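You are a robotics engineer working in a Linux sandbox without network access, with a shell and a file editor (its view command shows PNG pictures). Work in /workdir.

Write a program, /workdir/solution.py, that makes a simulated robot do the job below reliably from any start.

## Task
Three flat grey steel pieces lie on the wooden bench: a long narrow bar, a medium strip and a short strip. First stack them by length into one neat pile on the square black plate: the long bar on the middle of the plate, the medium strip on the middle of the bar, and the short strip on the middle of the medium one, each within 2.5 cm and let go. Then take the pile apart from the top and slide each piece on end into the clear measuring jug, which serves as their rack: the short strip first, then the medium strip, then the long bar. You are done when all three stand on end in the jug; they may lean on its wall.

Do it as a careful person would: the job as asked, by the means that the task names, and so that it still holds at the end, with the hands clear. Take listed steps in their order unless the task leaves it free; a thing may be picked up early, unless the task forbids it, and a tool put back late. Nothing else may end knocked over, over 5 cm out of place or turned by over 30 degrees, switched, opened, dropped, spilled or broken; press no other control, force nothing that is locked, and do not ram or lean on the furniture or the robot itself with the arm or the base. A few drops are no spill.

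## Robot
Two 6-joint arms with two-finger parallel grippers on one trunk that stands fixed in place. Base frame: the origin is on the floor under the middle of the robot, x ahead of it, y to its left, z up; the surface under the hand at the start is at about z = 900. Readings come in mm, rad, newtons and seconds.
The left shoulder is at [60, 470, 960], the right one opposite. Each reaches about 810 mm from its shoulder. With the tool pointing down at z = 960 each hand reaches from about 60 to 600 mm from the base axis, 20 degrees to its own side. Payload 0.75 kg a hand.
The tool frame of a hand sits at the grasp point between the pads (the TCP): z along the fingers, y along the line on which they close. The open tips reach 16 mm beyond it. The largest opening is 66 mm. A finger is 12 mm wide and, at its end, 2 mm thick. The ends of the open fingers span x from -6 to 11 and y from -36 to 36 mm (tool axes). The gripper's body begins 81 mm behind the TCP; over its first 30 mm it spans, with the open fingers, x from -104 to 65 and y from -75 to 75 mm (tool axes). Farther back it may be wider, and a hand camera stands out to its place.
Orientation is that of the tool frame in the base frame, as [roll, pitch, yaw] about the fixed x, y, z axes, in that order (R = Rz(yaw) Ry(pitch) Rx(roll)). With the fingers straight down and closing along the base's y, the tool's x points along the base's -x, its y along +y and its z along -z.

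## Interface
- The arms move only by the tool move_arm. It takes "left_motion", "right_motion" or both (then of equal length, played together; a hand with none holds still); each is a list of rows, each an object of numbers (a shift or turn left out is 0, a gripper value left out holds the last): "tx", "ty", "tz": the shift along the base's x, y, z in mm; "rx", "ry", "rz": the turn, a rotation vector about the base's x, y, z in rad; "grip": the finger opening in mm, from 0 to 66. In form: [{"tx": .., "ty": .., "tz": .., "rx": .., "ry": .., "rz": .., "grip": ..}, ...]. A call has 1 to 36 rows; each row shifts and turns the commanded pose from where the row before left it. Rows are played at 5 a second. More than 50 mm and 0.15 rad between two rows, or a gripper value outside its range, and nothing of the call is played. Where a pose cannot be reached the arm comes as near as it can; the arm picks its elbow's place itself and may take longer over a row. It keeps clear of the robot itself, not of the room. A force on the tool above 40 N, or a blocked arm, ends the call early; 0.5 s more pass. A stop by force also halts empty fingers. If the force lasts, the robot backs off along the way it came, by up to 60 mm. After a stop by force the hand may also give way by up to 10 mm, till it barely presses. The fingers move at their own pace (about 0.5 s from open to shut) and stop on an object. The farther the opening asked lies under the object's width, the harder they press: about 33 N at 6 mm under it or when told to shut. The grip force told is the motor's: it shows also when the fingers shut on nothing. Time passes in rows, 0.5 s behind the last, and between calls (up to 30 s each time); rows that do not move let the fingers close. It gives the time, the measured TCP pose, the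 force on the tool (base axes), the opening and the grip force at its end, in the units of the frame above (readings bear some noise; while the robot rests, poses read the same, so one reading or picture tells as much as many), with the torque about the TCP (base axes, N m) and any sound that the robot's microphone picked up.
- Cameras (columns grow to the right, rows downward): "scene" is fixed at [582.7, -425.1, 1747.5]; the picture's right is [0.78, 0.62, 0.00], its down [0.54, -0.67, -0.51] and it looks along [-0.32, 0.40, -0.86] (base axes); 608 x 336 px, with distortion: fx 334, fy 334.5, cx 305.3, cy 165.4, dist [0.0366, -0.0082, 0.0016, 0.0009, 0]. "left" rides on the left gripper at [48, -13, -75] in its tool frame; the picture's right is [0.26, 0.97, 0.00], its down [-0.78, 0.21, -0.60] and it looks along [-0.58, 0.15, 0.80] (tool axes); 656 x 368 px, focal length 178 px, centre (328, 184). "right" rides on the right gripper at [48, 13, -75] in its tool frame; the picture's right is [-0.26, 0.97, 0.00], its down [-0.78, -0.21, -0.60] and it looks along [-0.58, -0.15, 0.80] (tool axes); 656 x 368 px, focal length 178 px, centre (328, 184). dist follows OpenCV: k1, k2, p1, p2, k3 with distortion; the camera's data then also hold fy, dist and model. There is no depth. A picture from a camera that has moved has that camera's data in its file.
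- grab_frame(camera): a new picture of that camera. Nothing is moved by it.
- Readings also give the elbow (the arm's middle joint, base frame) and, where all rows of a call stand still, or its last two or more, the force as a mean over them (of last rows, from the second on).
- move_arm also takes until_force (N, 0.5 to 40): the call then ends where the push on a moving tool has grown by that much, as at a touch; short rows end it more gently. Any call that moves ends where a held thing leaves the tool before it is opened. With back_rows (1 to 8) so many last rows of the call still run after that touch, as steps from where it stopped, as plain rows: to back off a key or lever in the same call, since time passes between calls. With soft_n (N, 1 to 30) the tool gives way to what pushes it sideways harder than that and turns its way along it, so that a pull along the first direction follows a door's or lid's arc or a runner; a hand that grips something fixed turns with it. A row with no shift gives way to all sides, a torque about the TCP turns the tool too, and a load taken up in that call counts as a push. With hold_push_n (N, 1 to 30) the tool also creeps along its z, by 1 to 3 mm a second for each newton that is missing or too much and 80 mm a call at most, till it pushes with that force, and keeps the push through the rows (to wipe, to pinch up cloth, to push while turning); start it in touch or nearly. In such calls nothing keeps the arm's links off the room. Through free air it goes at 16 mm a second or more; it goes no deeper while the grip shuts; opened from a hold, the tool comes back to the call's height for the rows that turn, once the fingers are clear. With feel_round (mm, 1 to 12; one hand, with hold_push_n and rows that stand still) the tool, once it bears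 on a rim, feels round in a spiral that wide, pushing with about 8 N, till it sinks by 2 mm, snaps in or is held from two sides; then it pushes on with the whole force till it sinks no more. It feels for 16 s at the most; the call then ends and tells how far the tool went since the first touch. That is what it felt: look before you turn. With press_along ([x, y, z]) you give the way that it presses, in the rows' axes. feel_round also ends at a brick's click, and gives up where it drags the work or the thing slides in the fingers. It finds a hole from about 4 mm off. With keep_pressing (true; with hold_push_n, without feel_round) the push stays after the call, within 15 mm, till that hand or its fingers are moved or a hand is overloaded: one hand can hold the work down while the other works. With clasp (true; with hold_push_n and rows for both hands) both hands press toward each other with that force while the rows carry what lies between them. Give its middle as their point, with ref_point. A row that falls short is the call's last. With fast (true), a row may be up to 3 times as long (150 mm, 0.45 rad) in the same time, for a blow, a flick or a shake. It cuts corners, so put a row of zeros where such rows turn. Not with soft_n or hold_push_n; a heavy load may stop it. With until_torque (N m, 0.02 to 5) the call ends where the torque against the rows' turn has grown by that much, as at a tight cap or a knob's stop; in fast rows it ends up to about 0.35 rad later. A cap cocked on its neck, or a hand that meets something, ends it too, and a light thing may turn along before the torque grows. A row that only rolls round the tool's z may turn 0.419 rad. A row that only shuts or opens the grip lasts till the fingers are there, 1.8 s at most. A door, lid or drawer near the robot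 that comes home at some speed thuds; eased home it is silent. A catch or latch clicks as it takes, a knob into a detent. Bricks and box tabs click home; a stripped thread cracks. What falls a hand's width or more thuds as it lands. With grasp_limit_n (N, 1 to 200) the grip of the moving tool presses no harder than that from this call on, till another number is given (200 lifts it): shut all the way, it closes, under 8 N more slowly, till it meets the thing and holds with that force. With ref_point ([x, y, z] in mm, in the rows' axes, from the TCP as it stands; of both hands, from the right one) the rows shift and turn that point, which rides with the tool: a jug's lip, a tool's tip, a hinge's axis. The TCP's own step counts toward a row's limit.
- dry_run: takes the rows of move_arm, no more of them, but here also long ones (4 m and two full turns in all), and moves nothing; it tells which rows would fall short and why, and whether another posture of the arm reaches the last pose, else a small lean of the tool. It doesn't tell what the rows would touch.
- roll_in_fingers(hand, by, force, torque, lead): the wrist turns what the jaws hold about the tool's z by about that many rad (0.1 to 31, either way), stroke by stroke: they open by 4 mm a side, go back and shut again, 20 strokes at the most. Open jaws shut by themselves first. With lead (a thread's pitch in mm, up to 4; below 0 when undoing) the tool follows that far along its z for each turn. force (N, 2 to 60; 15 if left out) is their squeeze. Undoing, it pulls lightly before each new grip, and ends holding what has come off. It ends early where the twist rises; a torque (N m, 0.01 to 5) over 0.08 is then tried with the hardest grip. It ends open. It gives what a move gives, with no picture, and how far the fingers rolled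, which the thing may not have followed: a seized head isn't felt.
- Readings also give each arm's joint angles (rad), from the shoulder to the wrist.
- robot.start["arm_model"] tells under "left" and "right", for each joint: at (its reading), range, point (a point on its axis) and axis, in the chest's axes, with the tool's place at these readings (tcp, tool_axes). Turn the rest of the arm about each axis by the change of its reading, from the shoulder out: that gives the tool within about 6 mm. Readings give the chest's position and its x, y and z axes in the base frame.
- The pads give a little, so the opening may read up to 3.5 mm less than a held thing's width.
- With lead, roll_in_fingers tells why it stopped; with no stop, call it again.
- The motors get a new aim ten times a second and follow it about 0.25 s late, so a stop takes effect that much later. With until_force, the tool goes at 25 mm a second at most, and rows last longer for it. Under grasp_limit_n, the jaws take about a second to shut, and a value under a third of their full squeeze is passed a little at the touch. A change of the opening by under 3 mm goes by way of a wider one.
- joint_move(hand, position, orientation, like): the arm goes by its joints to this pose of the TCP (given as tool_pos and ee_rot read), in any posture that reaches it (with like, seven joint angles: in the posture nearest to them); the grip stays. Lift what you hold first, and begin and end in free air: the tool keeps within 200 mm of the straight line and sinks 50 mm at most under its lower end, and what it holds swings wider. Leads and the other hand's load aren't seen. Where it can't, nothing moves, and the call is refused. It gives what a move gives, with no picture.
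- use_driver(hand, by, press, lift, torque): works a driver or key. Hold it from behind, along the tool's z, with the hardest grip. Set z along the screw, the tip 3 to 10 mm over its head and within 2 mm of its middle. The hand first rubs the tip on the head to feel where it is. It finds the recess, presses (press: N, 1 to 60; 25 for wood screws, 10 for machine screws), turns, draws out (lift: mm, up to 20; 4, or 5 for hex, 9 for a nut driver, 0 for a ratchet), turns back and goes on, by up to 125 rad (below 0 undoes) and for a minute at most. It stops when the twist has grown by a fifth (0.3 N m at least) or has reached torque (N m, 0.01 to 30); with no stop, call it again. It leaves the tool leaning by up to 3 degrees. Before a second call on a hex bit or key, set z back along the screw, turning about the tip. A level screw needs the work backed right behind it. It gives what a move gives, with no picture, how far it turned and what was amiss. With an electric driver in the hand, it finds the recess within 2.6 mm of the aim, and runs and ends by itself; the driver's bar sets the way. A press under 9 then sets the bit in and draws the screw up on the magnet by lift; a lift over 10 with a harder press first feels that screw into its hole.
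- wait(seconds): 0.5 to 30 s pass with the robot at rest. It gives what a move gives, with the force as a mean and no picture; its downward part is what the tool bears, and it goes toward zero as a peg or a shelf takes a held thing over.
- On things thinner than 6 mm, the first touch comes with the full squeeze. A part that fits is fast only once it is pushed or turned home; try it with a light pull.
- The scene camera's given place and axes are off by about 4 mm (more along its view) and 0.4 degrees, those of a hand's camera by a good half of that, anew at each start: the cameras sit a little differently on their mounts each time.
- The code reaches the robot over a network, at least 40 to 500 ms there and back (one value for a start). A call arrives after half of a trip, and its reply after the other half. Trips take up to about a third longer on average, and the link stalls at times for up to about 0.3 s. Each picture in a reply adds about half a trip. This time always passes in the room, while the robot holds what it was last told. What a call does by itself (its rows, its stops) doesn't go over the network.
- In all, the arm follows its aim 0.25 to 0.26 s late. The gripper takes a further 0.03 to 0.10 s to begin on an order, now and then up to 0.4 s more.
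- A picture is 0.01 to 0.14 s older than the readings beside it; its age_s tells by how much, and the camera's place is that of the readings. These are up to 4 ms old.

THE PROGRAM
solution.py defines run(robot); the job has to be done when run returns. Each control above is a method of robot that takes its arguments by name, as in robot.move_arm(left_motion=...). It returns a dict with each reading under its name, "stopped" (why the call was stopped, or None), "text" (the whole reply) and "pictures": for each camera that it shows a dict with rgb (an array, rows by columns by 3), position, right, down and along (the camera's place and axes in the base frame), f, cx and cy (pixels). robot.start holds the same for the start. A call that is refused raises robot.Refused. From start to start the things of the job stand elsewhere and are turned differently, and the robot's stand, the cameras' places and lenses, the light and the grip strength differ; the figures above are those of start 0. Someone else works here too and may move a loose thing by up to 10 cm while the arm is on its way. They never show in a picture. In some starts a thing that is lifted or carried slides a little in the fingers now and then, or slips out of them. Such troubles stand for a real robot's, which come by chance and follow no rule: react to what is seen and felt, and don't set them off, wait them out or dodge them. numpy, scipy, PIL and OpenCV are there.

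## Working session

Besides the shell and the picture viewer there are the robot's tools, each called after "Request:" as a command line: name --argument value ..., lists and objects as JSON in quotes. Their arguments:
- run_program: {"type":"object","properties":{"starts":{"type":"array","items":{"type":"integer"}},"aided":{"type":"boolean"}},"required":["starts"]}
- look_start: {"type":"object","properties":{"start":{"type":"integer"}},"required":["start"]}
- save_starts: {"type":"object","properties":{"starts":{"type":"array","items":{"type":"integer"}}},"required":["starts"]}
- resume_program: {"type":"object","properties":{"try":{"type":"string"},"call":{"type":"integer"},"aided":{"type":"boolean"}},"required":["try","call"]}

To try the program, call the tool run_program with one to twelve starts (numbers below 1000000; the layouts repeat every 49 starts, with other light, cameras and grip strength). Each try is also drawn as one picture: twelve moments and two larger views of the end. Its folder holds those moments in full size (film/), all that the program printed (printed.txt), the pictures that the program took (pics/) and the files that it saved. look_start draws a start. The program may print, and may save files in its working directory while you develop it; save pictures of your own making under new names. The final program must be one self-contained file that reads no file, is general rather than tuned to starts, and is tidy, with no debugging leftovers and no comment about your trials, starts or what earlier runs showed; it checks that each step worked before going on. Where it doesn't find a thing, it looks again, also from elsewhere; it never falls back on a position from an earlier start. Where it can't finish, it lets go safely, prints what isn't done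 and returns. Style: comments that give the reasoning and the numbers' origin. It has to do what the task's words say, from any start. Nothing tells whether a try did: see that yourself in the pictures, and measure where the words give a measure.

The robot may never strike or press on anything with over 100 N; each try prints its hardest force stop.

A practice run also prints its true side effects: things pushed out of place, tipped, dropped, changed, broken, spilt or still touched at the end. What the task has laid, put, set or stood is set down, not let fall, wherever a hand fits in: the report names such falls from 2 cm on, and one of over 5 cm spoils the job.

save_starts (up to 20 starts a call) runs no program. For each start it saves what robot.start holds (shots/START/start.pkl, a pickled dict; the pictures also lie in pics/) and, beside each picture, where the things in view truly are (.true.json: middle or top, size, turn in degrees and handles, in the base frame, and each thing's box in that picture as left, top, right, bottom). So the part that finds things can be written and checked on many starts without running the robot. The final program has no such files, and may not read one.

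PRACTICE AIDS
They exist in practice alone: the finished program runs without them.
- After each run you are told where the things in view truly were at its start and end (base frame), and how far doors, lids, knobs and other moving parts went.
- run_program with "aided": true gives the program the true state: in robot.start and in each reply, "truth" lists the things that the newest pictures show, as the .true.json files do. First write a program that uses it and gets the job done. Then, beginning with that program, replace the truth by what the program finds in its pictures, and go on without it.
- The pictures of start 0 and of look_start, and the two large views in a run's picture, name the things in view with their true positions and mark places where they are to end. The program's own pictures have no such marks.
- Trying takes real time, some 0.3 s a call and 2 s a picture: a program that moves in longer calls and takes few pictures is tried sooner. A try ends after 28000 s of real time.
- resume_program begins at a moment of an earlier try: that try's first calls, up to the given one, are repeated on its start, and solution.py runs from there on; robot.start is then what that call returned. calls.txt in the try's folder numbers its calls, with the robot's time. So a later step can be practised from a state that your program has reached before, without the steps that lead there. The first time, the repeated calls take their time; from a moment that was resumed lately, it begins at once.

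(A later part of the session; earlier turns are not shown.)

```bash
cd /workdir; sed -n 360,700p src/p2.py
```

```text
            lines += [(corners[k], corners[k + 1], corners[k:k + 2].mean(0) - corners.mean(0)) for k in (0, 2, 3)]
        return Outline(None, lines, picture.black_edge, 12)

    def view(self, picture, outline, state):
        frame = self.frame(outline.name, state) if outline.name else self.tool(picture, state)
        return outline.seen(picture, self.camera(picture, state), frame)

    def sensitivity(self, picture, outlines, state):
        """How the stretches' middles move in the picture with each number of the state."""
        def middles(state):
            camera = self.camera(picture, state)
            frames = [self.frame(o.name, state) if o.name else self.tool(picture, state) for o in outlines]
            return picture.pixels(camera, np.concatenate(
                [carry(f, o.points.mean(1)) for f, o in zip(frames, outlines)]))

        sources = [picture.source] + [o.name for o in outlines]
        base = middles(state)
        rates = np.zeros(base.shape + state.shape)
        for key, slot in self.slot.items():
            if key in sources or key[0] in sources:
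                for i in slot:
                    rates[..., i] = (middles(state + 1e-4 * (np.arange(len(state)) == i)) - base) / 1e-4
        return rates

    # -- learning from pictures

    def prepare(self, picture):
        """Let the estimate age since the last look, and read the wood's tint off the picture."""
        side = picture.source
        if side != "scene":
            last = self.looked_from.get(side, picture.told)
            self.looked_from[side] = picture.told
            moved = length(picture.told[:3, 3] - last[:3, 3]) + 200 * length((picture.told - last)[:3, :3].ravel())
            kept, slot = np.exp(-(moved + 5) / 400), self.slot[side, "rest"]
            self.state[slot] *= kept
            self.covariance[slot] *= kept
            self.covariance[:, slot] *= kept
            self.covariance[slot, slot] += (1 - kept ** 2) * self.spread[slot] ** 2
        pixels = picture.pixels(self.camera(picture), WORKTOP)
        free = (sample(self.blind(picture, None), pixels) < 0.2) & (self.ground(WORKTOP, margin=10) == BENCH)
        picture.wood = np.percentile(tint(sample(picture.rgb, pixels[free]) if free.sum() > 30 else picture.rgb), 60)

    def align(self, picture):
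        """A first guess of the state that brings the known outlines onto the picture's edges.

        It tries a grid over the three ways in which the outlines are least certain to lie.
        """
        blind = self.blind(picture, None)
        outlines = [self.outline(picture, name) for name in self.lying]
        if not outlines:
            return self.state
        views = [self.view(picture, o, self.state) for o in outlines]
        pixels, normals = np.concatenate([v[0].mean(1) for v in views]), np.concatenate([v[1] for v in views])
        shown = sample(blind, pixels) < 0.2
        if shown.sum() < 6:
            return self.state
        values, vectors = np.linalg.eigh(self.covariance)
        root = vectors * np.sqrt(np.maximum(values, 0))
        rates = self.sensitivity(picture, outlines, self.state)[shown] @ root
        _, sizes, ways = np.linalg.svd(rates.reshape(-1, len(root)) / np.sqrt(shown.sum()), full_matrices=False)
        steps = np.stack(grid(*[np.linspace(-3, 3, 1 + 2 * int(min(s + 0.7, 13))) if s > 0.3 else [0]
                                for s in sizes[:3]]), -1)
        tried = pixels[shown] + np.einsum("nij,kj->kni", rates @ ways[:3].T, steps)
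        inner, outer = tried - 2.5 * normals[shown], tried + 2.5 * normals[shown]
        contrast = picture.grey_edge(sample(picture.rgb, inner), sample(picture.rgb, outer))
        contrast = np.where(sample(blind, inner) + sample(blind, outer) < 0.2, contrast, 0.3)
        best = np.argmax(contrast.sum(1) - 0.3 * (steps ** 2).sum(1))
        return self.state + root @ (steps[best] @ ways[:3])

    def refine(self, picture, state):
        """Fit the estimate to the picture's edges, beginning at `state`.

        Returns the things that the picture shows where they are thought to be.
        """
        outlines = [self.outline(picture, name) for name in self.lying]
        if picture.source != "scene" and picture.opening > OPEN - 3:
            outlines.append(self.fingertips(picture))
        covariance = self.covariance
        for reach in (8, 5, 3, 2):
            used, offsets, normals, groups, chosen, confirmed = [], [], [], [], [], set()
            for outline in outlines:
                pixels, normal = self.view(picture, outline, state)
                blind = self.blind(picture, outline.name, state) if outline.name else picture.blind(None, [], 0)
                offset, strength, shown = picture.snap(pixels, normal, reach, outline.contrast, blind)
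                shown &= length(pixels[:, -1] - pixels[:, 0]) > 1.5
                good = shown & (strength > 0.45)
                if good.sum() >= max(shown.sum() / 2, 3):
                    if self.confirms(outline, shown, good):
                        confirmed.add(outline.name)
                    used.append(outline)
                    chosen.append(good)
                    offsets.append(offset)
                    normals.append(normal)
                    groups.append(100 * len(used) + outline.edge * (outline.name != JUG))
            if not used:
                break
            good = np.concatenate(chosen)
            offsets, normals, groups = (np.concatenate(v)[good] for v in (offsets, normals, groups))
            H = np.einsum("ni,nij->nj", normals, self.sensitivity(picture, used, state)[good])
            innovation = offsets + H @ (state - self.state)
            # A stretch is good to half a pixel, and those of one edge share as much again.
            # Those that the fit leaves far off count for less.
            shared = H @ self.covariance @ H.T + 0.4 ** 2 * (groups[:, None] == groups)
            left = offsets * 0.5
            for _ in range(4):
                inverse = np.linalg.inv(shared + np.diag(0.5 ** 2 * (1 + (left / (0.25 * reach)) ** 2) ** 2))
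                gain = self.covariance @ H.T @ inverse
                state = self.state + gain @ innovation
                left = innovation - H @ (state - self.state)
            covariance = self.covariance - gain @ H @ self.covariance
        if used:
            self.state, self.covariance = state, (covariance + covariance.T) / 2
        return confirmed

    def confirms(self, outline, shown, good):
        """Whether enough of a thing's edges were found to rule out that it has been shifted."""
        if outline.name in (JUG, None):
            return good.sum() >= max(0.7 * shown.sum(), 9)
        found = np.bincount(outline.edge, good) > 0.6 * np.bincount(outline.edge, shown)
        if outline.name == PLATE or self.lying_on(outline.name):  # mostly hidden, so a corner has to do
            return found[::2].any() and found[1::2].any() and good.sum() >= 0.8 * shown.sum()
        return found.sum() >= 3

    def feel(self, side, height):
        """Learn from a touch that the fingertips are at this height, within a millimetre."""
        def tips(state):
            return tip_height(self.true_pose(side, self.readings[side], state))

        H = np.array([tips(self.state + 1e-4 * e) - tips(self.state) for e in np.eye(len(self.state))]) / 1e-4
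        gain = self.covariance @ H / (H @ self.covariance @ H + 1.0)
        self.state = self.state + gain * (height - tips(self.state))
        self.covariance = self.covariance - np.outer(gain, H @ self.covariance)

    # -- searching

    def search_flat(self, picture, name, area, height, prefer=None):
        """The best place for a flat thing whose top is at `height`, with its score.

        The picture is warped to a view from above, in which each side of the rectangle is scored
        by the share of it that is an edge. A side that is hidden scores a little, so a whole
        rectangle gets 1, one with a hidden end about 0.7 and one with a wrong end under 0.5.
        """
        camera, middle = self.camera(picture), np.array([area[0] + area[1], area[2] + area[3]]) / 2
        grain = length(camera[:3, 3] - [*middle, height]) / picture.focal[0]
        cell, skip = (2.0, 1) if grain < 1.2 else (2.0, 2) if grain < 2 else (3.0, 3)
        half = np.array(SIZE[name][:2]) / 2 / cell
        count = int(np.hypot(area[1] - area[0], area[3] - area[2]) / cell + 2 * half[0]) + 8
        steps = (np.arange(count) - (count - 1) / 2) * cell
        points = np.stack(np.meshgrid(steps + middle[0], steps + middle[1], [height]), -1)[:, :, 0]
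        pixels = picture.pixels(camera, points)
        rgb, shown = sample(picture.rgb, pixels), sample(self.blind(picture, name), pixels) < 0.2
        allowed = (np.abs(points[..., :2] - middle) <= [(area[1] - area[0]) / 2, (area[3] - area[2]) / 2]).all(-1)
        bonus = np.where(allowed, -remoteness(points), -9.0)
        for other in self.flat_things([name, *self.lying_on(name)]):
            if name != PLATE and self.lying[other][0] + SIZE[other][2] > height - SIZE[name][2] + 3:
                bonus -= 9 * (self.gap(other, points) < 0)
        if prefer is not None:
            bonus -= 0.1 * np.minimum(length(points[..., :2] - prefer[:2]) / 15, 1)
        plan = np.dstack([picture.grey(rgb), shade(rgb), shown, bonus]).astype(np.float32)

        def score(yaw):
            warp = cv2.getRotationMatrix2D(((count - 1) / 2,) * 2, float(yaw / DEG), 1)
            grey, light, seen, extra = cv2.split(cv2.warpAffine(plan, warp, (count, count), borderValue=(0, 0, 0, -9)))
            sides, views = [], []
            for axis, reach, span in ((1, half[0], half[1]), (0, half[1], half[0])):
                (a, b), (light_a, light_b), (seen_a, seen_b) = (
                    (np.roll(v, skip, axis), np.roll(v, -skip - 1, axis)) for v in (grey, light, seen))
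                both = (seen_a * seen_b > 0.9).astype(np.float32)
                step = a * b * 0.8 * np.minimum(np.abs(light_a - light_b) / 0.25, 1)
                box = (1, int(2 * span) - 2 | 1) if axis else (int(2 * span) - 2 | 1, 1)
                view = cv2.blur(both, box)
                for sign in (1, -1):
                    move = -int(round(sign * reach - 0.5))
                    views.append(np.roll(view, move, axis))
                    sides.append(np.roll(cv2.blur((sign * (a - b) + step) * both, box), move, axis)
                                 + 0.45 * (1 - views[-1]))
            inside = cv2.blur(np.where(seen > 0.9, grey, 0.8), [int(2 * h) - 2 * skip | 1 for h in half])
            total = 0.125 * sum(sides) + 0.5 * np.minimum.reduce(sides) - (1 - inside) + extra
            row, column = np.unravel_index(np.argmax(total), total.shape)
            xy = middle + turn(2, yaw)[:2, :2] @ [steps[column], steps[row]]
            return float(total[row, column]), (xy[0], xy[1], yaw)

        first = 0 if prefer is None else prefer[2]
        best = max(score(first + a * DEG) for a in range(0, 90 if name == PLATE else 180, 4))
        return max(score(best[1][2] + a * DEG) for a in (-2, -1, 0, 1, 2))

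    def search_jug(self, picture, area, prefer=None):
        """The best place for the jug, with its score: 1 for a grey disc of water that ends all round.

        The wall under the water's surface may mirror the wood, so the colours are compared across it.
        """
        camera, blind = self.camera(picture), self.blind(picture, JUG)
        radius = jug_radius(WATER_LEVEL) - WALL
        disc = np.concatenate([ring(radius * share, WATER_LEVEL, n) for share, n in ((0.2, 3), (0.5, 8), (0.75, 13))])

        def score(x, y):
            axes = np.stack([x, y, 0 * x], -1)
            points, out = water_outline(camera[:3, 3] - axes, 24)
            pixels = picture.pixels(camera, axes[:, None] + np.stack(np.broadcast_arrays(
                disc, ring(radius - 5, WATER_LEVEL, 24), points + 5 * out, points + 14 * out)))
            (middle, brim, beside, beyond), shown = sample(picture.rgb, pixels), sample(blind, pixels) < 0.2
            # Against a grey background the water has no outline. What is hidden scores a little.
            edge = np.where(shown[1] & shown[2] & (picture.grey(beyond) < 0.95),
                            np.clip((tint(beside) - tint(brim) - 0.05) / 0.15, -1, 1), 0.25)
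            dry = np.where(shown[0], 1 - np.minimum(2 * picture.grey(middle), 1), 0.2)
            total = (edge - dry).mean(1) - remoteness(axes) - (self.ground(axes, margin=FOOT_RADIUS - 15) > BENCH)
            if prefer is not None:
                total -= 0.1 * np.minimum(np.hypot(x - prefer[0], y - prefer[1]) / 30, 1)
            best = np.argmax(total)
            return float(total[best]), (x[best], y[best], 0.0)

        _, (x, y, _) = score(*grid(np.arange(area[0], area[1], 5), np.arange(area[2], area[3], 5)))
        return score(*grid(x + np.arange(-5, 6), y + np.arange(-5, 6)))

    def vote_handle(self, picture):
        """Add this picture's evidence on the handle: a band that is greyer than both its sides."""
        camera, axis = self.camera(picture), self.frame(JUG)[:3, 3]
        points = axis + heading(BEARINGS)[:, None] * HANDLE[:, :1] + UP * HANDLE[:, 1:2]
        pixels = picture.pixels(camera, points)
        along = np.gradient(pixels, axis=1)
        normals = along[..., ::-1] * [-1, 1] / (length(along)[..., None] + 1e-9)
        # The handle is a flat strap, some 8 mm thick.
        wide = picture.pixels(camera, points + heading(BEARINGS + np.pi / 2)[:, None] * HANDLE[:, 2:]) - pixels
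        scale = picture.focal[0] / length(points - camera[:3, 3])
        reach = (np.abs((wide * normals).sum(-1)) + 7 * scale + 1)[..., None] * normals
        glass = carry(self.frame(JUG), np.concatenate([ring(jug_radius(z), z) for z in (BENCH, JUG_RIM)]))
        blind = np.maximum(self.blind(picture, JUG), picture.blind(camera, [glass], 0))
        probes = np.stack([pixels, pixels - reach, pixels + reach])
        smooth = cv2.GaussianBlur(picture.rgb, (0, 0), 0.8)
        middle, left, right = tint(sample(smooth, probes))
        shown = (sample(blind, probes).max(0) < 0.2) & (np.minimum(left, right) > picture.wood - 0.25)
        # Wood grain alone makes up to 0.02 of tint.
        self.handle_votes += (shown * np.clip((np.minimum(left, right) - middle - 0.02) / 0.04, -0.5, 1.5)).sum(1)

    def handle_bearings(self):
        """Which bearings the handle may have, as far as the pictures tell."""
        return self.handle_votes > self.handle_votes.max() - 5

    def whereabouts(self, name):
        """The area in which a thing is searched for: around its place if it has one, else the whole bench."""
        # Someone may have moved it by 10 cm, and one that has slipped may have toppled farther.
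        return around(self.place(name), 115 if name in self.lying else 170) if self.place(name).any() else AREA

    def relocate(self, picture, name):
        """Search the picture for a thing, and return the best score and place."""
        known, place, area = name in self.lying, self.place(name), self.whereabouts(name)
        if name == JUG:
            return self.search_jug(picture, area, place if known else None)
        if name == PLATE:
            return self.search_flat(picture, name, area, BENCH + SIZE[name][2] / 2, place if known else None)
        tops = {other: self.lying[other][0] + SIZE[other][2] for other in self.flat_things([name])}
        if known:  # it may have been pushed off what it lay on
            level = self.lying[name][0]
            searches = [(area, level)] + [(area, top) for top in (BENCH, *tops.values()) if top < level - 2]
        else:  # or have fallen onto another
            searches = [(area, BENCH)] + [(around(place, 100), top) for other, top in tops.items()
                                          if self.gap(other, place) < 70]
        best = (-np.inf,)
        for area, level in searches:
            if best[0] < SURE:
                best = max(best, self.search_flat(picture, name, area, level + SIZE[name][2], place if known else None))
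        return best

    def moved_to(self, name, place):
        """Take note that a thing lies elsewhere; what lay on it is taken to have gone along."""
        old = self.place(name)
        riders = self.lying_on(name)
        turned = wrap(place[2] - old[2], np.pi / 2 if name == PLATE else np.pi)
        for thing in [name] + riders:
            self.lying.pop(thing, None)
        self.put(name, place, 15.0)
        if name == PLATE:
            self.lying = {PLATE: self.lying[PLATE], **self.lying}
        for rider in riders:
            self.put(rider, [*place[:2], turned] + turn(2, turned) @ (self.place(rider) - old * [1, 1, 0]))
        if name == JUG and length((old - place)[:2]) > 20:
            self.handle_votes[:] = 0

    def study(self, picture, wanted):
        """Learn from a picture, search it for the wanted things, and return those that it shows."""
        self.prepare(picture)
        before, kept = (self.state.copy(), self.covariance.copy()), True
        confirmed = self.refine(picture, self.align(picture))
        # What lies under a piece that has stayed has stayed too.
        seen = {name for name in wanted if confirmed.intersection([name, *self.lying_on(name)])}
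        for name in [name for name in wanted if name not in seen]:
            score, place = self.relocate(picture, name)
            step = self.place(name) - place
            stayed = (name in self.lying and length(step[:2]) < 10
                      and abs(wrap(step[2], np.pi / 2 if name == PLATE else np.pi)) < 5 * DEG)
            near = SURE - 0.1 * (name == JUG)  # the pieces in it hide some of its water
            if stayed and score > LIKELY:
                seen.add(name)
            elif score > (near if self.place(name).any() else PLAIN):
                if kept:  # the fit so far has used a wrong place
                    self.state, self.covariance = before
                    kept = False
                self.moved_to(name, place)
                seen.add(name)
        if not kept:
            confirmed = self.refine(picture, self.align(picture))
        if JUG in confirmed | seen and self.handle_bearings().sum() > 5:
            self.vote_handle(picture)
        return seen

    def gauge(self, picture, held, swings):
        """How a piece hangs in the fingers, or None if the picture does not show it."""
        name, picture.held = held.name, None
        camera, blind = np.linalg.inv(self.tool(picture)) @ self.camera(picture), self.blind(picture, None)
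        # The hand's camera sees the underside's long edges, and both edges of the end it holds.
        under, over = (rectangle(name, [z * SIZE[name][2] / 2] * 4) for z in (-1, 1))
        outline = Outline(name, [under[1], under[3], under[2], over[2]], picture.any_edge, 12)
        swing, ahead, above = grid(swings, held.ahead + np.arange(-10, 25, 1.5), np.arange(-7.5, 4, 1.5))
        frames = Held(name, swing, ahead, above).frame
        middles = outline.points.mean(1)
        inner, outer = (picture.pixels(camera, carry(frames, middles + 1.5 * s * outline.outward)) for s in (-1, 1))
        contrast = picture.any_edge(sample(picture.rgb, inner), sample(picture.rgb, outer))
        best = np.argmax(np.where(sample(blind, inner) + sample(blind, outer) < 0.2, contrast, 0.4).sum(1))

        def view(v):
            return outline.seen(picture, camera, nudged(Held(name, *v[:3]).frame, [0, v[3], 0, v[4], 0, v[5]]))

        def misfit(v):  # in units of the half pixel that an edge is good to, and of the spread
            return np.r_[((view(v)[0].mean(1) - goal) * normals).sum(1)[good] / 0.5, (v - prior) / spread]

        spread = np.array([0.3, 10, 3, 1, 0.02, 0.02])
        fit = prior = np.array([swing[best], ahead[best], above[best], 0, 0, 0])
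        for reach in (4, 3, 2):
            pixels, normals = view(fit)
            offsets, strength, shown = picture.snap(pixels, normals, reach, outline.contrast, blind)
            shown &= outline.edge != 2
            good = shown & (strength > 0.45)
            goal = pixels.mean(1) + offsets[:, None] * normals
            fit = least_squares(misfit, fit, x_scale=spread, loss="soft_l1").x
        sides = [(good & (outline.edge == k)).sum() for k in (0, 1)]
        return Held(name, *fit[:3]) if min(sides) >= 2 and good.sum() > 0.5 * shown.sum() else None
```

```bash
cd /workdir; cat src/p3.py
```

```text
# ---------------------------------------------------------------------------------- planning

# Costs are counted so that LIMIT is what cannot be done, and a second handling costs RELAY.
LIMIT, RELAY = 100.0, 40.0
TILTS = np.arange(-20, 46, 5) * DEG
HOVER = 45.0  # how far back along the fingers the hand stops for a last look
# On a pile the fingertips stay this far above a piece below that they could pinch as well.
SPARE = 2.5
# How far from its end a piece is pinched to let it swivel. More is safer against slipping, but the
# fingers then go deeper into the jug, and the weight has less leverage.
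INSET = {SHORT: 20.0, MEDIUM: 28.0, BAR: 55.0}
PROPPED = 0.65  # the share of its weight that is on that pinch while the far end still rests
HANG = 15 * DEG  # how far short of the vertical the pads' friction leaves a piece that hangs
# Where a piece's foot and the pinch on it go, from the jug's axis away from the hand. Down the middle
# the fingers have most room, and at this lean each piece settles against the far wall. The foot of
# the next one slides down its face, swivelling in the fingers, so that they come to lean like books.
# A hand that has to tilt far needs the pinch farther on, or its fingers would meet the near rim.
FOOT, PINCHES = -12.0, (8.0, 18.0, 28.0)
# The gripper's rail, the housing ahead of it, and the camera behind.
HAND_BODY = np.concatenate([block((-25, 25), (-75, 75), (-81, -115), (2, 7, 2)),
                            block((-104, -60), (-25, 25), (-81, -135), (2, 3, 2)),
                            block((42, 65), (-30, 30), (-68, -111), (2, 3, 2))])
CAMERA_EDGE = block((65, 65), (-30, 30), (-68, -68), (1, 3, 1))  # the body's lowest part under a tilt


def over(value, easy, limit):
    """A cost that is 0 up to `easy` and reaches LIMIT at `limit`."""
    return LIMIT * np.maximum((value - easy) / (limit - easy), 0) ** 2


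def outside(*beyond):
    """The signed distance to a box, from how far a point lies beyond it in each direction."""
    return np.sqrt(sum(np.maximum(b, 0) ** 2 for b in beyond)) + np.minimum(np.maximum.reduce(beyond), 0)


def finger_points(opening):
    """Points along the fingers' outer edges."""
    z = np.arange(16, -66, -9.0)
    x0, x1, _, y = (np.interp(-z, -FINGER[:, 0], FINGER[:, k]) for k in range(1, 5))
    return np.concatenate([np.stack([x, side * (opening / 2 + y), z], -1) for x in (x0, x1) for side in (-1, 1)])


def backed_off(T, distance):
    return shifted(T, -np.asarray(distance)[..., None] * T[..., :3, 2])


def pinch(place, height, flip, tilt, offset):
    """The pose that pinches a piece `offset` ahead of its middle with the fingertips at `height`."""
    yaw = place[..., 2] + flip
    T = hand_pose(place * [1, 1, 0] + heading(yaw) * np.asarray(offset)[..., None], yaw, tilt, Held.TIPS)
    return shifted(T, UP * (height - tip_height(T))[..., None])


class Planner:
    """Chooses grips, places and ways by what they cost in reach and in room around the jug."""

    def __init__(self, world, pictures):
        self.world = world
        self.lenses = {source: Picture(source, data) for source, data in pictures.items()}
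        self.random = np.random.default_rng(0)
        self.bare = None  # where the bench is free, in squares of 10 mm
        self.vain_drags = []  # poses from which a piece did not follow the fingers

    # -- single poses

    def jug_distance(self, points, hollow=False):
        """How far points are from the jug; with `hollow`, points that belong inside it or over it."""
        world = self.world
        top = max(JUG_RIM, world.jug_content)
        if JUG not in world.lying:  # not found yet: keep above its height
            return outside(points[..., 2] - top, 200 - points[..., 0])
        x, y, z = np.moveaxis(points - world.frame(JUG)[:3, 3], -1, 0)
        radius = np.hypot(x, y)
        wall = radius - jug_radius(np.minimum(z, JUG_RIM))
        if hollow:  # fingers that come to rest on the rim just end the way down a little early
            distance = outside(-wall - WALL, z - JUG_RIM)
            return np.maximum(distance, distance / 2)
        distance = outside(wall, z - top)
        aside = np.abs(wrap(BEARINGS[:, None] - BEARINGS[world.handle_bearings()])).min(1)
        index = np.round(np.arctan2(y, x) / BEARINGS[1]).astype(int)
        for half_turns, reach, low, high in ((0, HANDLE_REACH, 930, 1041), (1, SPOUT_REACH, 1025, JUG_RIM)):
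            k = (index + half_turns * len(BEARINGS) // 2) % len(BEARINGS)
            out = radius * np.cos(aside)[k]
            distance = np.minimum(distance, outside(np.maximum(out - reach, RIM_RADIUS - out),
                                                    radius * np.sin(aside)[k] - 12, np.maximum(z - high, low - z)))
        return distance

    def room(self, side, T, opening, held=None, hollow=False):
        """The least distance of the hand, its load and the arm from the jug."""
        arm = self.world.arms[side]
        points = finger_points(opening)
        if held:
            points = np.concatenate([points, carry(held.frame, body(held.name, (9, 2, 1)))])
        wrist, elbow = arm.wrist(T)[..., None, :], arm.elbow(arm.joints(T))[..., None, :]
        links = np.concatenate([wrist + np.linspace(0, 1, 9)[:, None] * (elbow - wrist),
                                wrist + np.array([[35.0], [70.0]]) * T[..., None, :3, 2],
                                elbow + np.array([[0.15], [0.3], [0.45]]) * (arm.shoulder - elbow)], -2)
        return np.minimum.reduce([self.jug_distance(carry(T, points), hollow).min(-1),
                                  self.jug_distance(carry(T, HAND_BODY)).min(-1),
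                                  self.jug_distance(links).min(-1) - 38])  # the links' radius

    def strain(self, side, T):
        """The cost of coming near a joint's stop, a straight wrist or a straight elbow.

        With the elbow bent by under 45 degrees, friction alone reads as nearly the 40 N that stop a move.
        """
        arm = self.world.arms[side]
        _, rise, elbow, roll, bend, spin = np.moveaxis(self.world.joints(side, T), -1, 0) / DEG
        to_wrist = arm.wrist(T) - arm.shoulder
        return (over(rise, 18, 10.5) + over(elbow, 52, 20) + over(elbow, 28, 21) + over(elbow, 135, 155)
                + over(length(to_wrist), arm.upper + arm.fore - 5, arm.upper + arm.fore + 15)
                + over(length(to_wrist[..., :2]), 150, 80) + over(bend, 28, 12) + over(bend, 114, 125)
                + over(np.abs(roll), 110, 160) + over(np.abs(spin), 120, 168))

    def overload(self, side, T, load):
        """The cost of a load that the shoulder can barely lift there, or only lower."""
        return 25 * np.maximum(self.world.arms[side].burden(T, load) - LIFTS + 0.5, 0)

    def cost(self, side, T, opening, held=None, hollow=False, room=28.0):
        cost = np.array(self.strain(side, T))
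        near = cost < 4 * LIMIT  # the rest is out of the question anyway
        cost[near] += over(self.room(side, T[near], opening, held, hollow), room, -5 if hollow else 2)
        lowest = carry(T[near], CAMERA_EDGE)
        cost[near] += over((lowest[..., 2] - self.world.ground(lowest)).min(-1), 5, -5)
        if held:  # the pads hold 0.09 N m or more, which is the bar's weight 18 mm off them
            cost += over(length((T[..., :3, :3] @ (held.frame[:3, 3] - Held.TIPS))[..., :2]), 14, 40)
            cost += self.overload(side, T, WEIGHT[held.name])
        return cost

    def hovering(self, side, T, opening, held=None):
        """The cost of poses that the hand comes to along its fingers."""
        return np.maximum(self.cost(side, T, opening, held), self.cost(side, backed_off(T, HOVER), opening, held))

    # -- grips and places

    def tip_level(self, name):
        """The height that the fingertips go down to beside a piece."""
        under = self.world.lying[name][0]
        return under if under < BENCH + 0.5 else under + SPARE

    def finger_room(self, name, T):
        """How much free space lies beside a piece where the fingers come down, on either side."""
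        along, side, gap = grid([-14, 0, 12], [1, -1], np.arange(1, 25))
        yaw = yaw_and_tilt(T)[0]
        points = carry(pose(turn(2, yaw), carry(T, Held.TIPS[None])[..., 0, :]),
                       np.stack([along, side * (SIZE[name][1] / 2 + gap), 0 * gap], -1))
        points = points.reshape(yaw.shape + (3, 2, 24, 3))
        edges = self.world.height_at(name, points[..., 1:2, :, :1, :]) - SIZE[name][2]
        return np.cumprod((self.world.ground(points, [name]) < edges + SPARE + 0.5).all(-3), -1).sum(-1)

    def flush(self, name, T):
        """Whether fingers that reach below a piece could also pinch another one under it."""
        edges = block((-8, 8), (-SIZE[name][1] / 2, SIZE[name][1] / 2), (0, 0))
        edges = carry(pose(turn(2, yaw_and_tilt(T)[0]), carry(T, Held.TIPS[None])[0]), edges)
        return (self.world.ground(edges, [name, PLATE], margin=5) > BENCH).any()

    def grips(self, side, name, places, height, offset):
        """The poses and costs of pinching a piece at `places`: by place, by side and by tilt."""
        T = pinch(np.asarray(places)[..., None, None, :], height, np.array([[0], [np.pi]]), TILTS, offset)
        cost = self.hovering(side, T, min(SIZE[name][1] + 16, OPEN))
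        if offset:  # it is to be stood up from there
            share, tilt = grid([0.9, 0.3, -0.4], np.array([10, 35, 60]) * DEG)
            tops = self.arc(T[..., :1, :, :], SIZE[name][0] - INSET[name], share, tilt, np.ones(1))[..., 0, :, :]
            top = self.cost(side, tops, SIZE[name][1]) + 3 * self.overload(side, tops, WEIGHT[name]) + 8 * (0.9 - share)
            cost = np.maximum(cost, top.min(-1, keepdims=True))
        cost += self.overload(side, T, WEIGHT[name] * (PROPPED if offset else 1))
        # Nearly upright fingers hold best, and the camera sees most.
        return T, cost + ((TILTS - 10 * DEG) / (8 * DEG)) ** 2

    def picks(self, side, name, offset):
        """Like grips, for a piece as it lies among its neighbours. If it leans on one, the hand leans with it."""
        place, frame = self.world.place(name), self.world.frame(name)
        T, cost = self.grips(side, name, place, self.tip_level(name), offset)
        T = frame @ np.linalg.inv(pose(turn(2, place[2]), frame[:3, 3])) @ T
        cost = np.maximum(cost, self.hovering(side, T, min(SIZE[name][1] + 16, OPEN)))
        return T, cost + over(self.finger_room(name, T).min(-1), 17, 5)

    def end_offset(self, name):
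        return INSET[name] - SIZE[name][0] / 2

    def crowding(self, name, places, but=()):
        """The cost of laying a piece at `places` for how near it comes to other things."""
        points = carry(pose(turn(2, places[..., 2]), places * [1, 1, 0] + UP * (BENCH + 35)), body(name, (12, 3, 1)))
        cost = over(self.jug_distance(points).min(-1), 25, 3)
        for other in self.world.flat_things([name, *but]):
            cost = cost + over(self.world.gap(other, points).min(-1), 26, 5)
        return cost

    def pile_height(self, name):
        """The height of a piece's underside in the finished pile."""
        return BENCH + SIZE[PLATE][2] + sum(SIZE[n][2] for n in PIECES[:PIECES.index(name)])

    def map_bench(self, picture):
        """Note where the bench is free but for the job's flat things, by a scene picture."""
        points = np.stack(np.meshgrid(np.arange(80) * 10, np.arange(-60, 61) * 10, BENCH, indexing="ij"), -1)[:, :, 0]
        pixels = picture.pixels(self.world.camera(picture), points)
        wood = (picture.grey(sample(picture.rgb, pixels)) < 0.5) & (sample(picture.blind(None, [], 0), pixels) < 0.2)
        self.bare = wood | (self.world.ground(points, margin=14) > BENCH)

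    def bare_share(self, points):
        """The share of the points (..., k, 3) that lie on free bench."""
        x, y = np.round(points[..., 0] / 10).astype(int), np.round(points[..., 1] / 10).astype(int) + 60
        return self.bare[np.clip(x, 0, 79), np.clip(y, 0, 120)].mean(-1)

    def footprint(self, name, places, grown):
        return carry(pose(turn(2, places[..., 2]), places * [1, 1, 0]), body(name, (9, 3, 1), grown))

    def free_spots(self, name, near):
        """Places on bare wood, amid the things, where a piece can lie; the nearest first."""
        spots = np.stack(grid(np.arange(320, 621, 30), np.arange(-400, 441, 30), np.arange(0, 180, 30) * DEG), -1)
        spots = spots[(self.crowding(name, spots) < 1) & (self.bare_share(self.footprint(name, spots, 12.0)) > 0.93)]
        if not len(spots):
            raise Stuck(f"there is no room to lay the {name} down")
        return spots[np.argsort(length(spots[:, :2] - near[:2]))[:700]]

    def laying(self, side, held, spots):
        """How a piece in the hand is laid on the spots, either way round.

        Returns the poses that hold it flat there, those that stand it on its foot first, and the costs.
        """
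        spots = spots[:, None] + np.array([[0], [np.pi]]) * UP
        if not held.hangs:
            flat = pinch(spots, BENCH, 0.0, held.swing + np.pi / 2, -held.ahead)
            return flat, None, self.hovering(side, flat, OPEN, held)
        flat = pinch(spots[..., None, :], BENCH, 0.0, TILTS, -held.ahead)
        cost = self.hovering(side, flat, OPEN) + np.abs(TILTS - 15 * DEG) * 10
        flat = np.take_along_axis(flat, cost.argmin(-1)[..., None, None, None], -3)[..., 0, :, :]
        feet = spots * [1, 1, 0] + heading(spots[..., 2]) * SIZE[held.name][0] / 2 + UP * (BENCH + 2)
        upright = hand_pose(feet, spots[..., 2], held.swing + HANG, held.foot)
        return flat, upright, cost.min(-1) + self.cost(side, shifted(upright, 30 * UP), SIZE[held.name][1], held)

    def drags(self, name):
        """Ways to drag a piece: the points pressed on, their shifts, and the places reached."""
        place = self.world.place(name)
        # Pressed off its middle, a piece goes straight only along its length.
        kinds = [(0, eighth) for eighth in range(8)] + [(end, eighth) for end in (-0.3, 0.3) for eighth in (0, 4)]
        offset, eighth, distance = np.array([(*kind, distance) for kind in kinds for distance in (40, 80, 120)]).T
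        shifts = heading(place[2] + eighth * np.pi / 4) * distance[:, None]
        return place * [1, 1, 0] + heading(place[2]) * SIZE[name][0] * offset[:, None], shifts, place + shifts

    def dragging(self, side, name):
        """The first poses and the costs of the drags, with shut fingers: by drag, by yaw and by tilt."""
        world, place = self.world, self.world.place(name)
        points, shifts, ends = self.drags(name)
        yaws = world.arms[side].bearing(place) + np.arange(-3, 4)[:, None] * 30 * DEG
        tilts = np.arange(-20, 21, 10) * DEG  # flatter fingers slide over the steel
        T = pinch(points[:, None, None], world.height_at(name, points)[:, None, None], yaws, tilts, 0.0)
        cost = np.maximum.reduce([self.hovering(side, shifted(T, part * shifts[:, None, None]), 0.0)
< truncated lines 251-270 >
...enate([spots, self.drags(name)[2]])
        swings = np.array([10, 30]) * DEG
        middles, ends, hanging = {}, {}, {}
        for side in self.world.arms:
            middles[side] = self.grips(side, name, places, BENCH, 0.0)[1].min(-2)
            ends[side] = self.grips(side, name, places, BENCH, end)[1].min((-2, -1))
            hanging[side] = np.array([self.laying(side, Held(name, s, -end, 0.0), spots)[2].min(-1) for s in swings])
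        # A place may also serve as the start of further moves. A piece held by its middle keeps the
        # hand's tilt; one held by its end does not, but standing it up is as much trouble again.
        ahead = onward(places) + np.zeros(len(places))
        for side in 2 * list(self.world.arms):
            by_tilt = (middles[side] + ahead[:, None])[:count].min(0)
            ahead = np.minimum.reduce([ahead, RELAY + (middles[side] + by_tilt).min(-1),
                                       2 * RELAY + ends[side] + (hanging[side] + ahead[:count]).min()])
        ahead, dragged = ahead[:count] + np.abs(wrap(spots[:, 2] - place[2], np.pi)) * 2, ahead[count:]
        choices, far = [], length((spots - place)[:, :2]) / 40
        for side in self.world.arms:
            by_tilt = (middles[side][:count] + (ahead + far)[:, None]).min(0)
            by_swing = (hanging[side] + ahead + far).min(-1)
            by_drag = self.dragging(side, name)[1].min((-2, -1)) + dragged
            swing = swings[by_swing.argmin()]
            choices += [((self.picks(side, name, 0.0)[1] + by_tilt).min(), side, "middle", by_tilt),
                        (self.picks(side, name, end)[1].min() + RELAY + by_swing.min(), side, "end", swing),
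                        (by_drag.min() + RELAY, side, "drag", by_drag.argmin())]
        return *min(choices, key=lambda choice: choice[0]), spots, ahead

    def piling(self, side, name, place):
        """The cost of putting a piece on the pile, by the tilt of the hand."""
        return self.grips(side, name, place, self.pile_height(name), 0.0)[1].min(-2)

    def pile_yaw(self):
        """The pile's direction that makes building it and taking it apart cheapest."""
        world = self.world
        places = np.stack(grid(*world.place(PLATE)[:2, None], np.arange(0, 180, 6) * DEG), -1)
        total = self.crowding(BAR, places, [PLATE])
        racking = {side: self.rack_yaw(side)[0] for side in world.arms}
        for name in PIECES:
            height = self.pile_height(name)
            pick = {side: self.picks(side, name, 0.0)[1].min(-2) for side in world.arms}
            put = {side: self.piling(side, name, places) for side in world.arms}
            any_put = np.minimum.reduce([cost.min(-1) for cost in put.values()])
            relayed = RELAY + min(min(cost.min() for cost in pick.values()), LIMIT) + any_put
            total += np.minimum.reduce([(pick[side] + put[side]).min(-1) for side in world.arms] + [relayed])
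            for side in world.arms:
                end = self.grips(side, name, places, height + SPARE, self.end_offset(name))[1].min((-2, -1))
                racking[side] = racking[side] + np.minimum(end, RELAY + any_put)
        return places[np.argmin(total + np.minimum.reduce(list(racking.values()))), 2]

    # -- standing a piece up and into the jug

    @staticmethod
    def arc(grip, reach, share, tilt, part=np.arange(1, 13) / 12):
        """Poses that raise a pinched end until the piece hangs, while the hand tilts to `tilt`.

        With `share` 1 the hand swings about the far end, `reach` away; with less, that end
        slides along. The last sixth of the way lifts it off.
        """
        yaw, first = yaw_and_tilt(grip[..., None, :, :])
        angle = np.minimum(part * 1.2, 1) * 65 * DEG
        height = reach * np.sin(angle) + np.maximum(part * 6 - 5, 0) * (reach * (1 - np.sin(65 * DEG)) + 22)
        ahead = np.asarray(share)[..., None] * reach * (1 - np.cos(angle))
        points = carry(grip, Held.TIPS[None]) + heading(yaw) * ahead[..., None] + UP * height[:, None]
        return hand_pose(points, yaw, first + (np.asarray(tilt)[..., None] - first) * part, Held.TIPS)

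    def lift(self, side, name, grip, swing):
        """The best arc from a grip, which comes as near to the swing wanted as there is room for."""
        tilts = np.r_[np.linspace(yaw_and_tilt(grip)[1], swing + HANG, 4), np.array([10, 35, 60]) * DEG]
        share, tilt = grid([0.9, 0.6, 0.3, 0, -0.4], tilts)
        arcs = self.arc(grip, SIZE[name][0] - INSET[name], share, tilt)
        overload = self.overload(side, arcs, WEIGHT[name] * np.where(np.arange(12) < 9, PROPPED, 1))
        cost = (self.cost(side, arcs, SIZE[name][1]).mean(-1) + 3 * overload[:, 2:].max(-1) + 8 * (0.9 - share)
                + np.maximum(6 * (swing + HANG - tilt), 60 * (tilt - swing - HANG)))
        return arcs[np.argmin(cost)]

    def retilt(self, side, T, held, tilt):
        """A pose near T, as high or higher, in which the hand can take on this tilt with its load."""
        *shift, turned = grid([-220, -130, -60, 0, 60], [-120, -60, 0, 60, 120], [0, 40, 90],
                              np.arange(-3, 4) * 20 * DEG)
        tips, shift = carry(T, Held.TIPS[None]), np.stack(shift, -1)
        poses = hand_pose(tips + shift @ turn(2, self.world.arms[side].bearing(tips[0])).T,
                          yaw_and_tilt(T)[0] + turned, tilt, Held.TIPS)
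        cost = self.cost(side, poses, SIZE[held.name][1], held, room=40) + self.astray(poses, held)
        return poses[np.argmin(cost + length(shift) / 10 + np.abs(turned) * 10)]

    def in_jug(self, held, yaw, height, entry_lean, pinched, foot=FOOT):
        """Poses that have a hanging piece's foot at these heights on its way into the jug."""
        lean = (pinched - foot) / (SIZE[held.name][0] - INSET[held.name])
        part = np.clip((np.asarray(height) - JUG_FLOOR) / (JUG_RIM + 25 - JUG_FLOOR), 0, 1)
        points = self.world.frame(JUG)[:3, 3] + heading(yaw) * foot + UP * np.asarray(height)[..., None]
        return hand_pose(points, yaw, held.swing - lean - (entry_lean - lean) * part, held.foot)

    def slide_in(self, side, held, yaw):
        """The cost of sliding a hanging piece into the jug, the lean at which it enters, and where its pinch goes.

        Far from the shoulder the hand cannot get high enough over the jug, so the foot goes first.
        """
        entries, pinches = grid(np.arange(0, -41, -10) * DEG, PINCHES)
        T = self.in_jug(held, np.asarray(yaw)[..., None, None], np.linspace(JUG_FLOOR, JUG_RIM + 30, 5),
                        entries[:, None], pinches[:, None])
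        cost = self.cost(side, T, SIZE[held.name][1] + 6, held, hollow=True, room=12).max(-1)
        cost += (pinches - PINCHES[0]) / 4 - entries * 25
        return cost.min(-1), entries[np.argmin(cost, -1)], pinches[np.argmin(cost, -1)]

    def best_swing(self, side, name, yaw):
        """The swing at which a piece goes into the jug best, and the cost of that."""
        swings = np.arange(20, 70, 7) * DEG
        cost = np.array([self.slide_in(side, Held(name, swing, -self.end_offset(name), 0.0), yaw)[0] + swing * 20
                         for swing in swings])
        return cost.min(0), swings[np.argmin(cost, 0)]

    def rack_yaw(self, side):
        """The cost of racking all three with this arm, and the hand's heading for it."""
        yaws = self.world.arms[side].bearing(self.world.place(JUG)) + np.arange(-4, 5) * 12 * DEG
        cost = sum(self.best_swing(side, name, yaws)[0] for name in PIECES) + np.abs(np.arange(-4, 5))
        return cost.min(), yaws[np.argmin(cost)]

    # -- viewpoints and ways

    def floor_room(self, T, held):
        """How high the fingertips and their load are over the flat things."""
        load = [carry(held.frame, body(held.name, (3, 2, 1)))] if held else []
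        points = carry(T, np.concatenate([FINGERTIP[2:4], *load]))
        return (points[..., 2] - self.world.ground(points, margin=45)).min(-1)

    @staticmethod
    def astray(T, held):
        """The cost of leaving the bench's middle, for the robot's mast or for the clutter at the back."""
        if not held:
            return over(length(T[..., :2, 3]), 240, 130)
        points = carry(T @ held.frame, body(held.name, (3, 1, 1)))
        return over(points[..., 1, 0], 320, 120) + over(points[..., 0].max(-1), 660, 860)

    def home(self, side):
        """A pose out of the other arm's way, in which this arm hides little from the scene camera."""
        world, scene = self.world, self.lenses["scene"]
        points = np.array([[x, 560 if side == "left" else -560, 1180] for x in (300, 230, 380, 460)], float)
        poses = hand_pose(points, world.arms[side].bearing(points), (points[:, 0] - 210) / 8 * DEG)
        pixels = scene.pixels(scene.told, WORKTOP)
        return min(poses, key=lambda T: sample(scene.blind(scene.told, world.arm_shapes(side, T), 4), pixels).sum())

    def lookouts(self, name):
        """Arms and poses from which the hands' cameras search a thing's whereabouts, the most telling first."""
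        world = self.world
        x0, x1, y0, y1 = world.whereabouts(name)
        places = [x0, y0, 0] + self.random.beta([2, 2, 1], [2, 2, 1], (400, 3)) * [x1 - x0, y1 - y0, np.pi]
        places = places[self.jug_distance(places * [1, 1, 0] + UP * (BENCH + 20)) > 0] if JUG in world.lying else places
        points = self.footprint(PLATE if name == JUG else name, places, 6.0)[:, ::2] + UP * BENCH
        heights = [1130, 1210] if name == JUG else [1050, 1130, 1210]  # over a jug whose place is in doubt
        x, y, z, turned, tilt = grid(np.arange(200, 601, 80), np.arange(-540, 541, 90), heights,
                                     np.array([-35, 0, 35]) * DEG, np.array([-10, 10, 30]) * DEG)
        views, shown = [], []
        for side, arm in world.arms.items():
            lens, tips = self.lenses[side], np.stack([x, y, z], -1)
            blind = lens.blind(arm.mount, lens.foreground(), 8)
            poses = hand_pose(tips, arm.bearing(tips) + turned, tilt)
            for T in poses[self.cost(side, poses, OPEN, room=60) + self.astray(poses, None) < 10]:
                camera = T @ arm.mount
                rays = camera[:3, 3] - points
                # Near and steep enough for some 3 mm a pixel, and not behind the jug's water.
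                clear = ((rays ** 2).sum(-1) < 620 * rays[..., 2]) & (sample(blind, lens.pixels(camera, points)) < 0.2)
                if name != JUG:
                    clear &= length((points + rays * 50 / rays[..., 2:] - world.place(JUG))[..., :2]) > RIM_RADIUS
                views.append((side, T))
                shown.append(clear.all(-1))
        shown = np.array(shown)
        while shown.size and shown.sum(1).max() > 4:
            best = np.argmax(shown.sum(1))
            shown = shown[:, ~shown[best]]
            yield views[best]

    def viewpoint(self, side, point, held, opening, avoid=()):
        """A pose from which the hand's camera sees `point`, unlike the views in `avoid`."""
        arm = self.world.arms[side]
        # The fingers hide the picture's lower half, and a load its middle.
        distance, aside, turned, tilt = grid([230, 280, 340, 420], np.array([-35, 35] if held else [-30, 0, 30]) * DEG,
                                             np.arange(-2, 3) * 22 * DEG, np.arange(-10, 51, 10) * DEG)
        sight = np.stack([-0.17 * np.cos(aside), np.sin(aside), np.cos(aside)], -1)
        T = hand_pose(point, arm.bearing(point) + turned, tilt, arm.mount[:3, 3] + sight * distance[:, None])
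        cost = self.cost(side, T, opening, held, room=60) + over(self.floor_room(T, held), 50, 15)
        cost += self.astray(T, held) + distance / 40 + (np.abs(aside) + np.abs(turned)) * 4 + (tilt / (20 * DEG)) ** 2
        for other in avoid:
            cost += 40 * np.exp(-(length(T[:, :3, 3] - other[:3, 3]) / 150) ** 2)
        best = np.argmin(cost)
        return T[best] if cost[best] < LIMIT else None

    def route(self, side, start, goal, held, opening):
        """A smooth way from one pose to another, as closely spaced poses.

        It is a Bezier curve in radius, bearing and height about the shoulder, and in the hand's
        yaw and tilt. Its three inner points are found by trying ever smaller random changes.
        """
        arm = self.world.arms[side]

        def polar(T):
            yaw, tilt = yaw_and_tilt(T)
            bearing = arm.bearing(T[:3, 3])
            return np.array([length((T[:3, 3] - arm.shoulder)[:2]), bearing, T[2, 3], wrap(yaw - bearing), tilt])

        ends = np.array([polar(start), polar(goal)])

        def curve(inner, count):
            t = np.linspace(0, 1, count)[:, None]
            weights = np.array([1, 4, 6, 4, 1]) * t ** np.arange(5) * (1 - t) ** np.arange(4, -1, -1)
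            radius, bearing, z, spin, tilt = np.moveaxis(weights[:, 1:4] @ inner + weights[:, ::4] @ ends, -1, 0)
            points = arm.shoulder * [1, 1, 0] + heading(bearing) * radius[..., None] + UP * z[..., None]
            return hand_pose(points, bearing + spin, tilt)

        def trouble(T):
            return (self.cost(side, T, opening, held, room=60) + over(self.floor_room(T, held), 32, 2)
                    + self.astray(T, held))

        def price(inner):
            T = curve(inner, 24)
            steps, cost = strides(T), trouble(T)
            along = 1 + np.minimum(cost[..., 1:] + cost[..., :-1], 5000) / 12
            if not held:
                return (steps * along).sum(-1) + cost.max(-1)
            # A load is kept low, in case it slips, and is raised where the shoulder can do that.
            along = along + np.maximum(T[..., 1:, 2, 3] - max(ends[:, 2]), 0) / 200
            raising = np.maximum(np.diff(arm.joints(T)[..., 1]), 0) * self.overload(side, T, WEIGHT[held.name])[..., 1:]
            return (steps * along + 300 * raising).sum(-1) + cost.max(-1)

        straight = ends[0] + np.array([[0.25], [0.5], [0.75]]) * (ends[1] - ends[0])
        best = straight
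        if trouble(curve(straight, 24)).max() > 3 and apart(start, goal) > 30:
            size = np.array([90, 0.12, 90, 0.25, 0.25])
            higher, nearer, tilted = grid([0, 60, 150, 250, 380], [0, -100, -220, 120], [0, 0.35])
            tried = straight + np.stack([nearer, 0 * higher, higher, 0 * higher, tilted], -1)[:, None]
            for scale in (1, 0.8, 0.6, 0.45, 0.3, 0.2, 0.12):
                elite = tried[np.argsort(price(tried))[:4]]
                changes = self.random.normal(size=(80, 3, 5)) * (self.random.random((80, 3, 5)) < 0.5)
                tried = np.concatenate([elite, np.repeat(elite, 20, 0) + scale * size * changes])
            best = tried[np.argmin(price(tried))]
        way = curve(best, 401)
        cost = trouble(way[::5])
        if cost.max() > 1.3 * max(cost[0], cost[-1], LIMIT):
            raise Stuck(f"the {side} arm has no free way")
        return way
```

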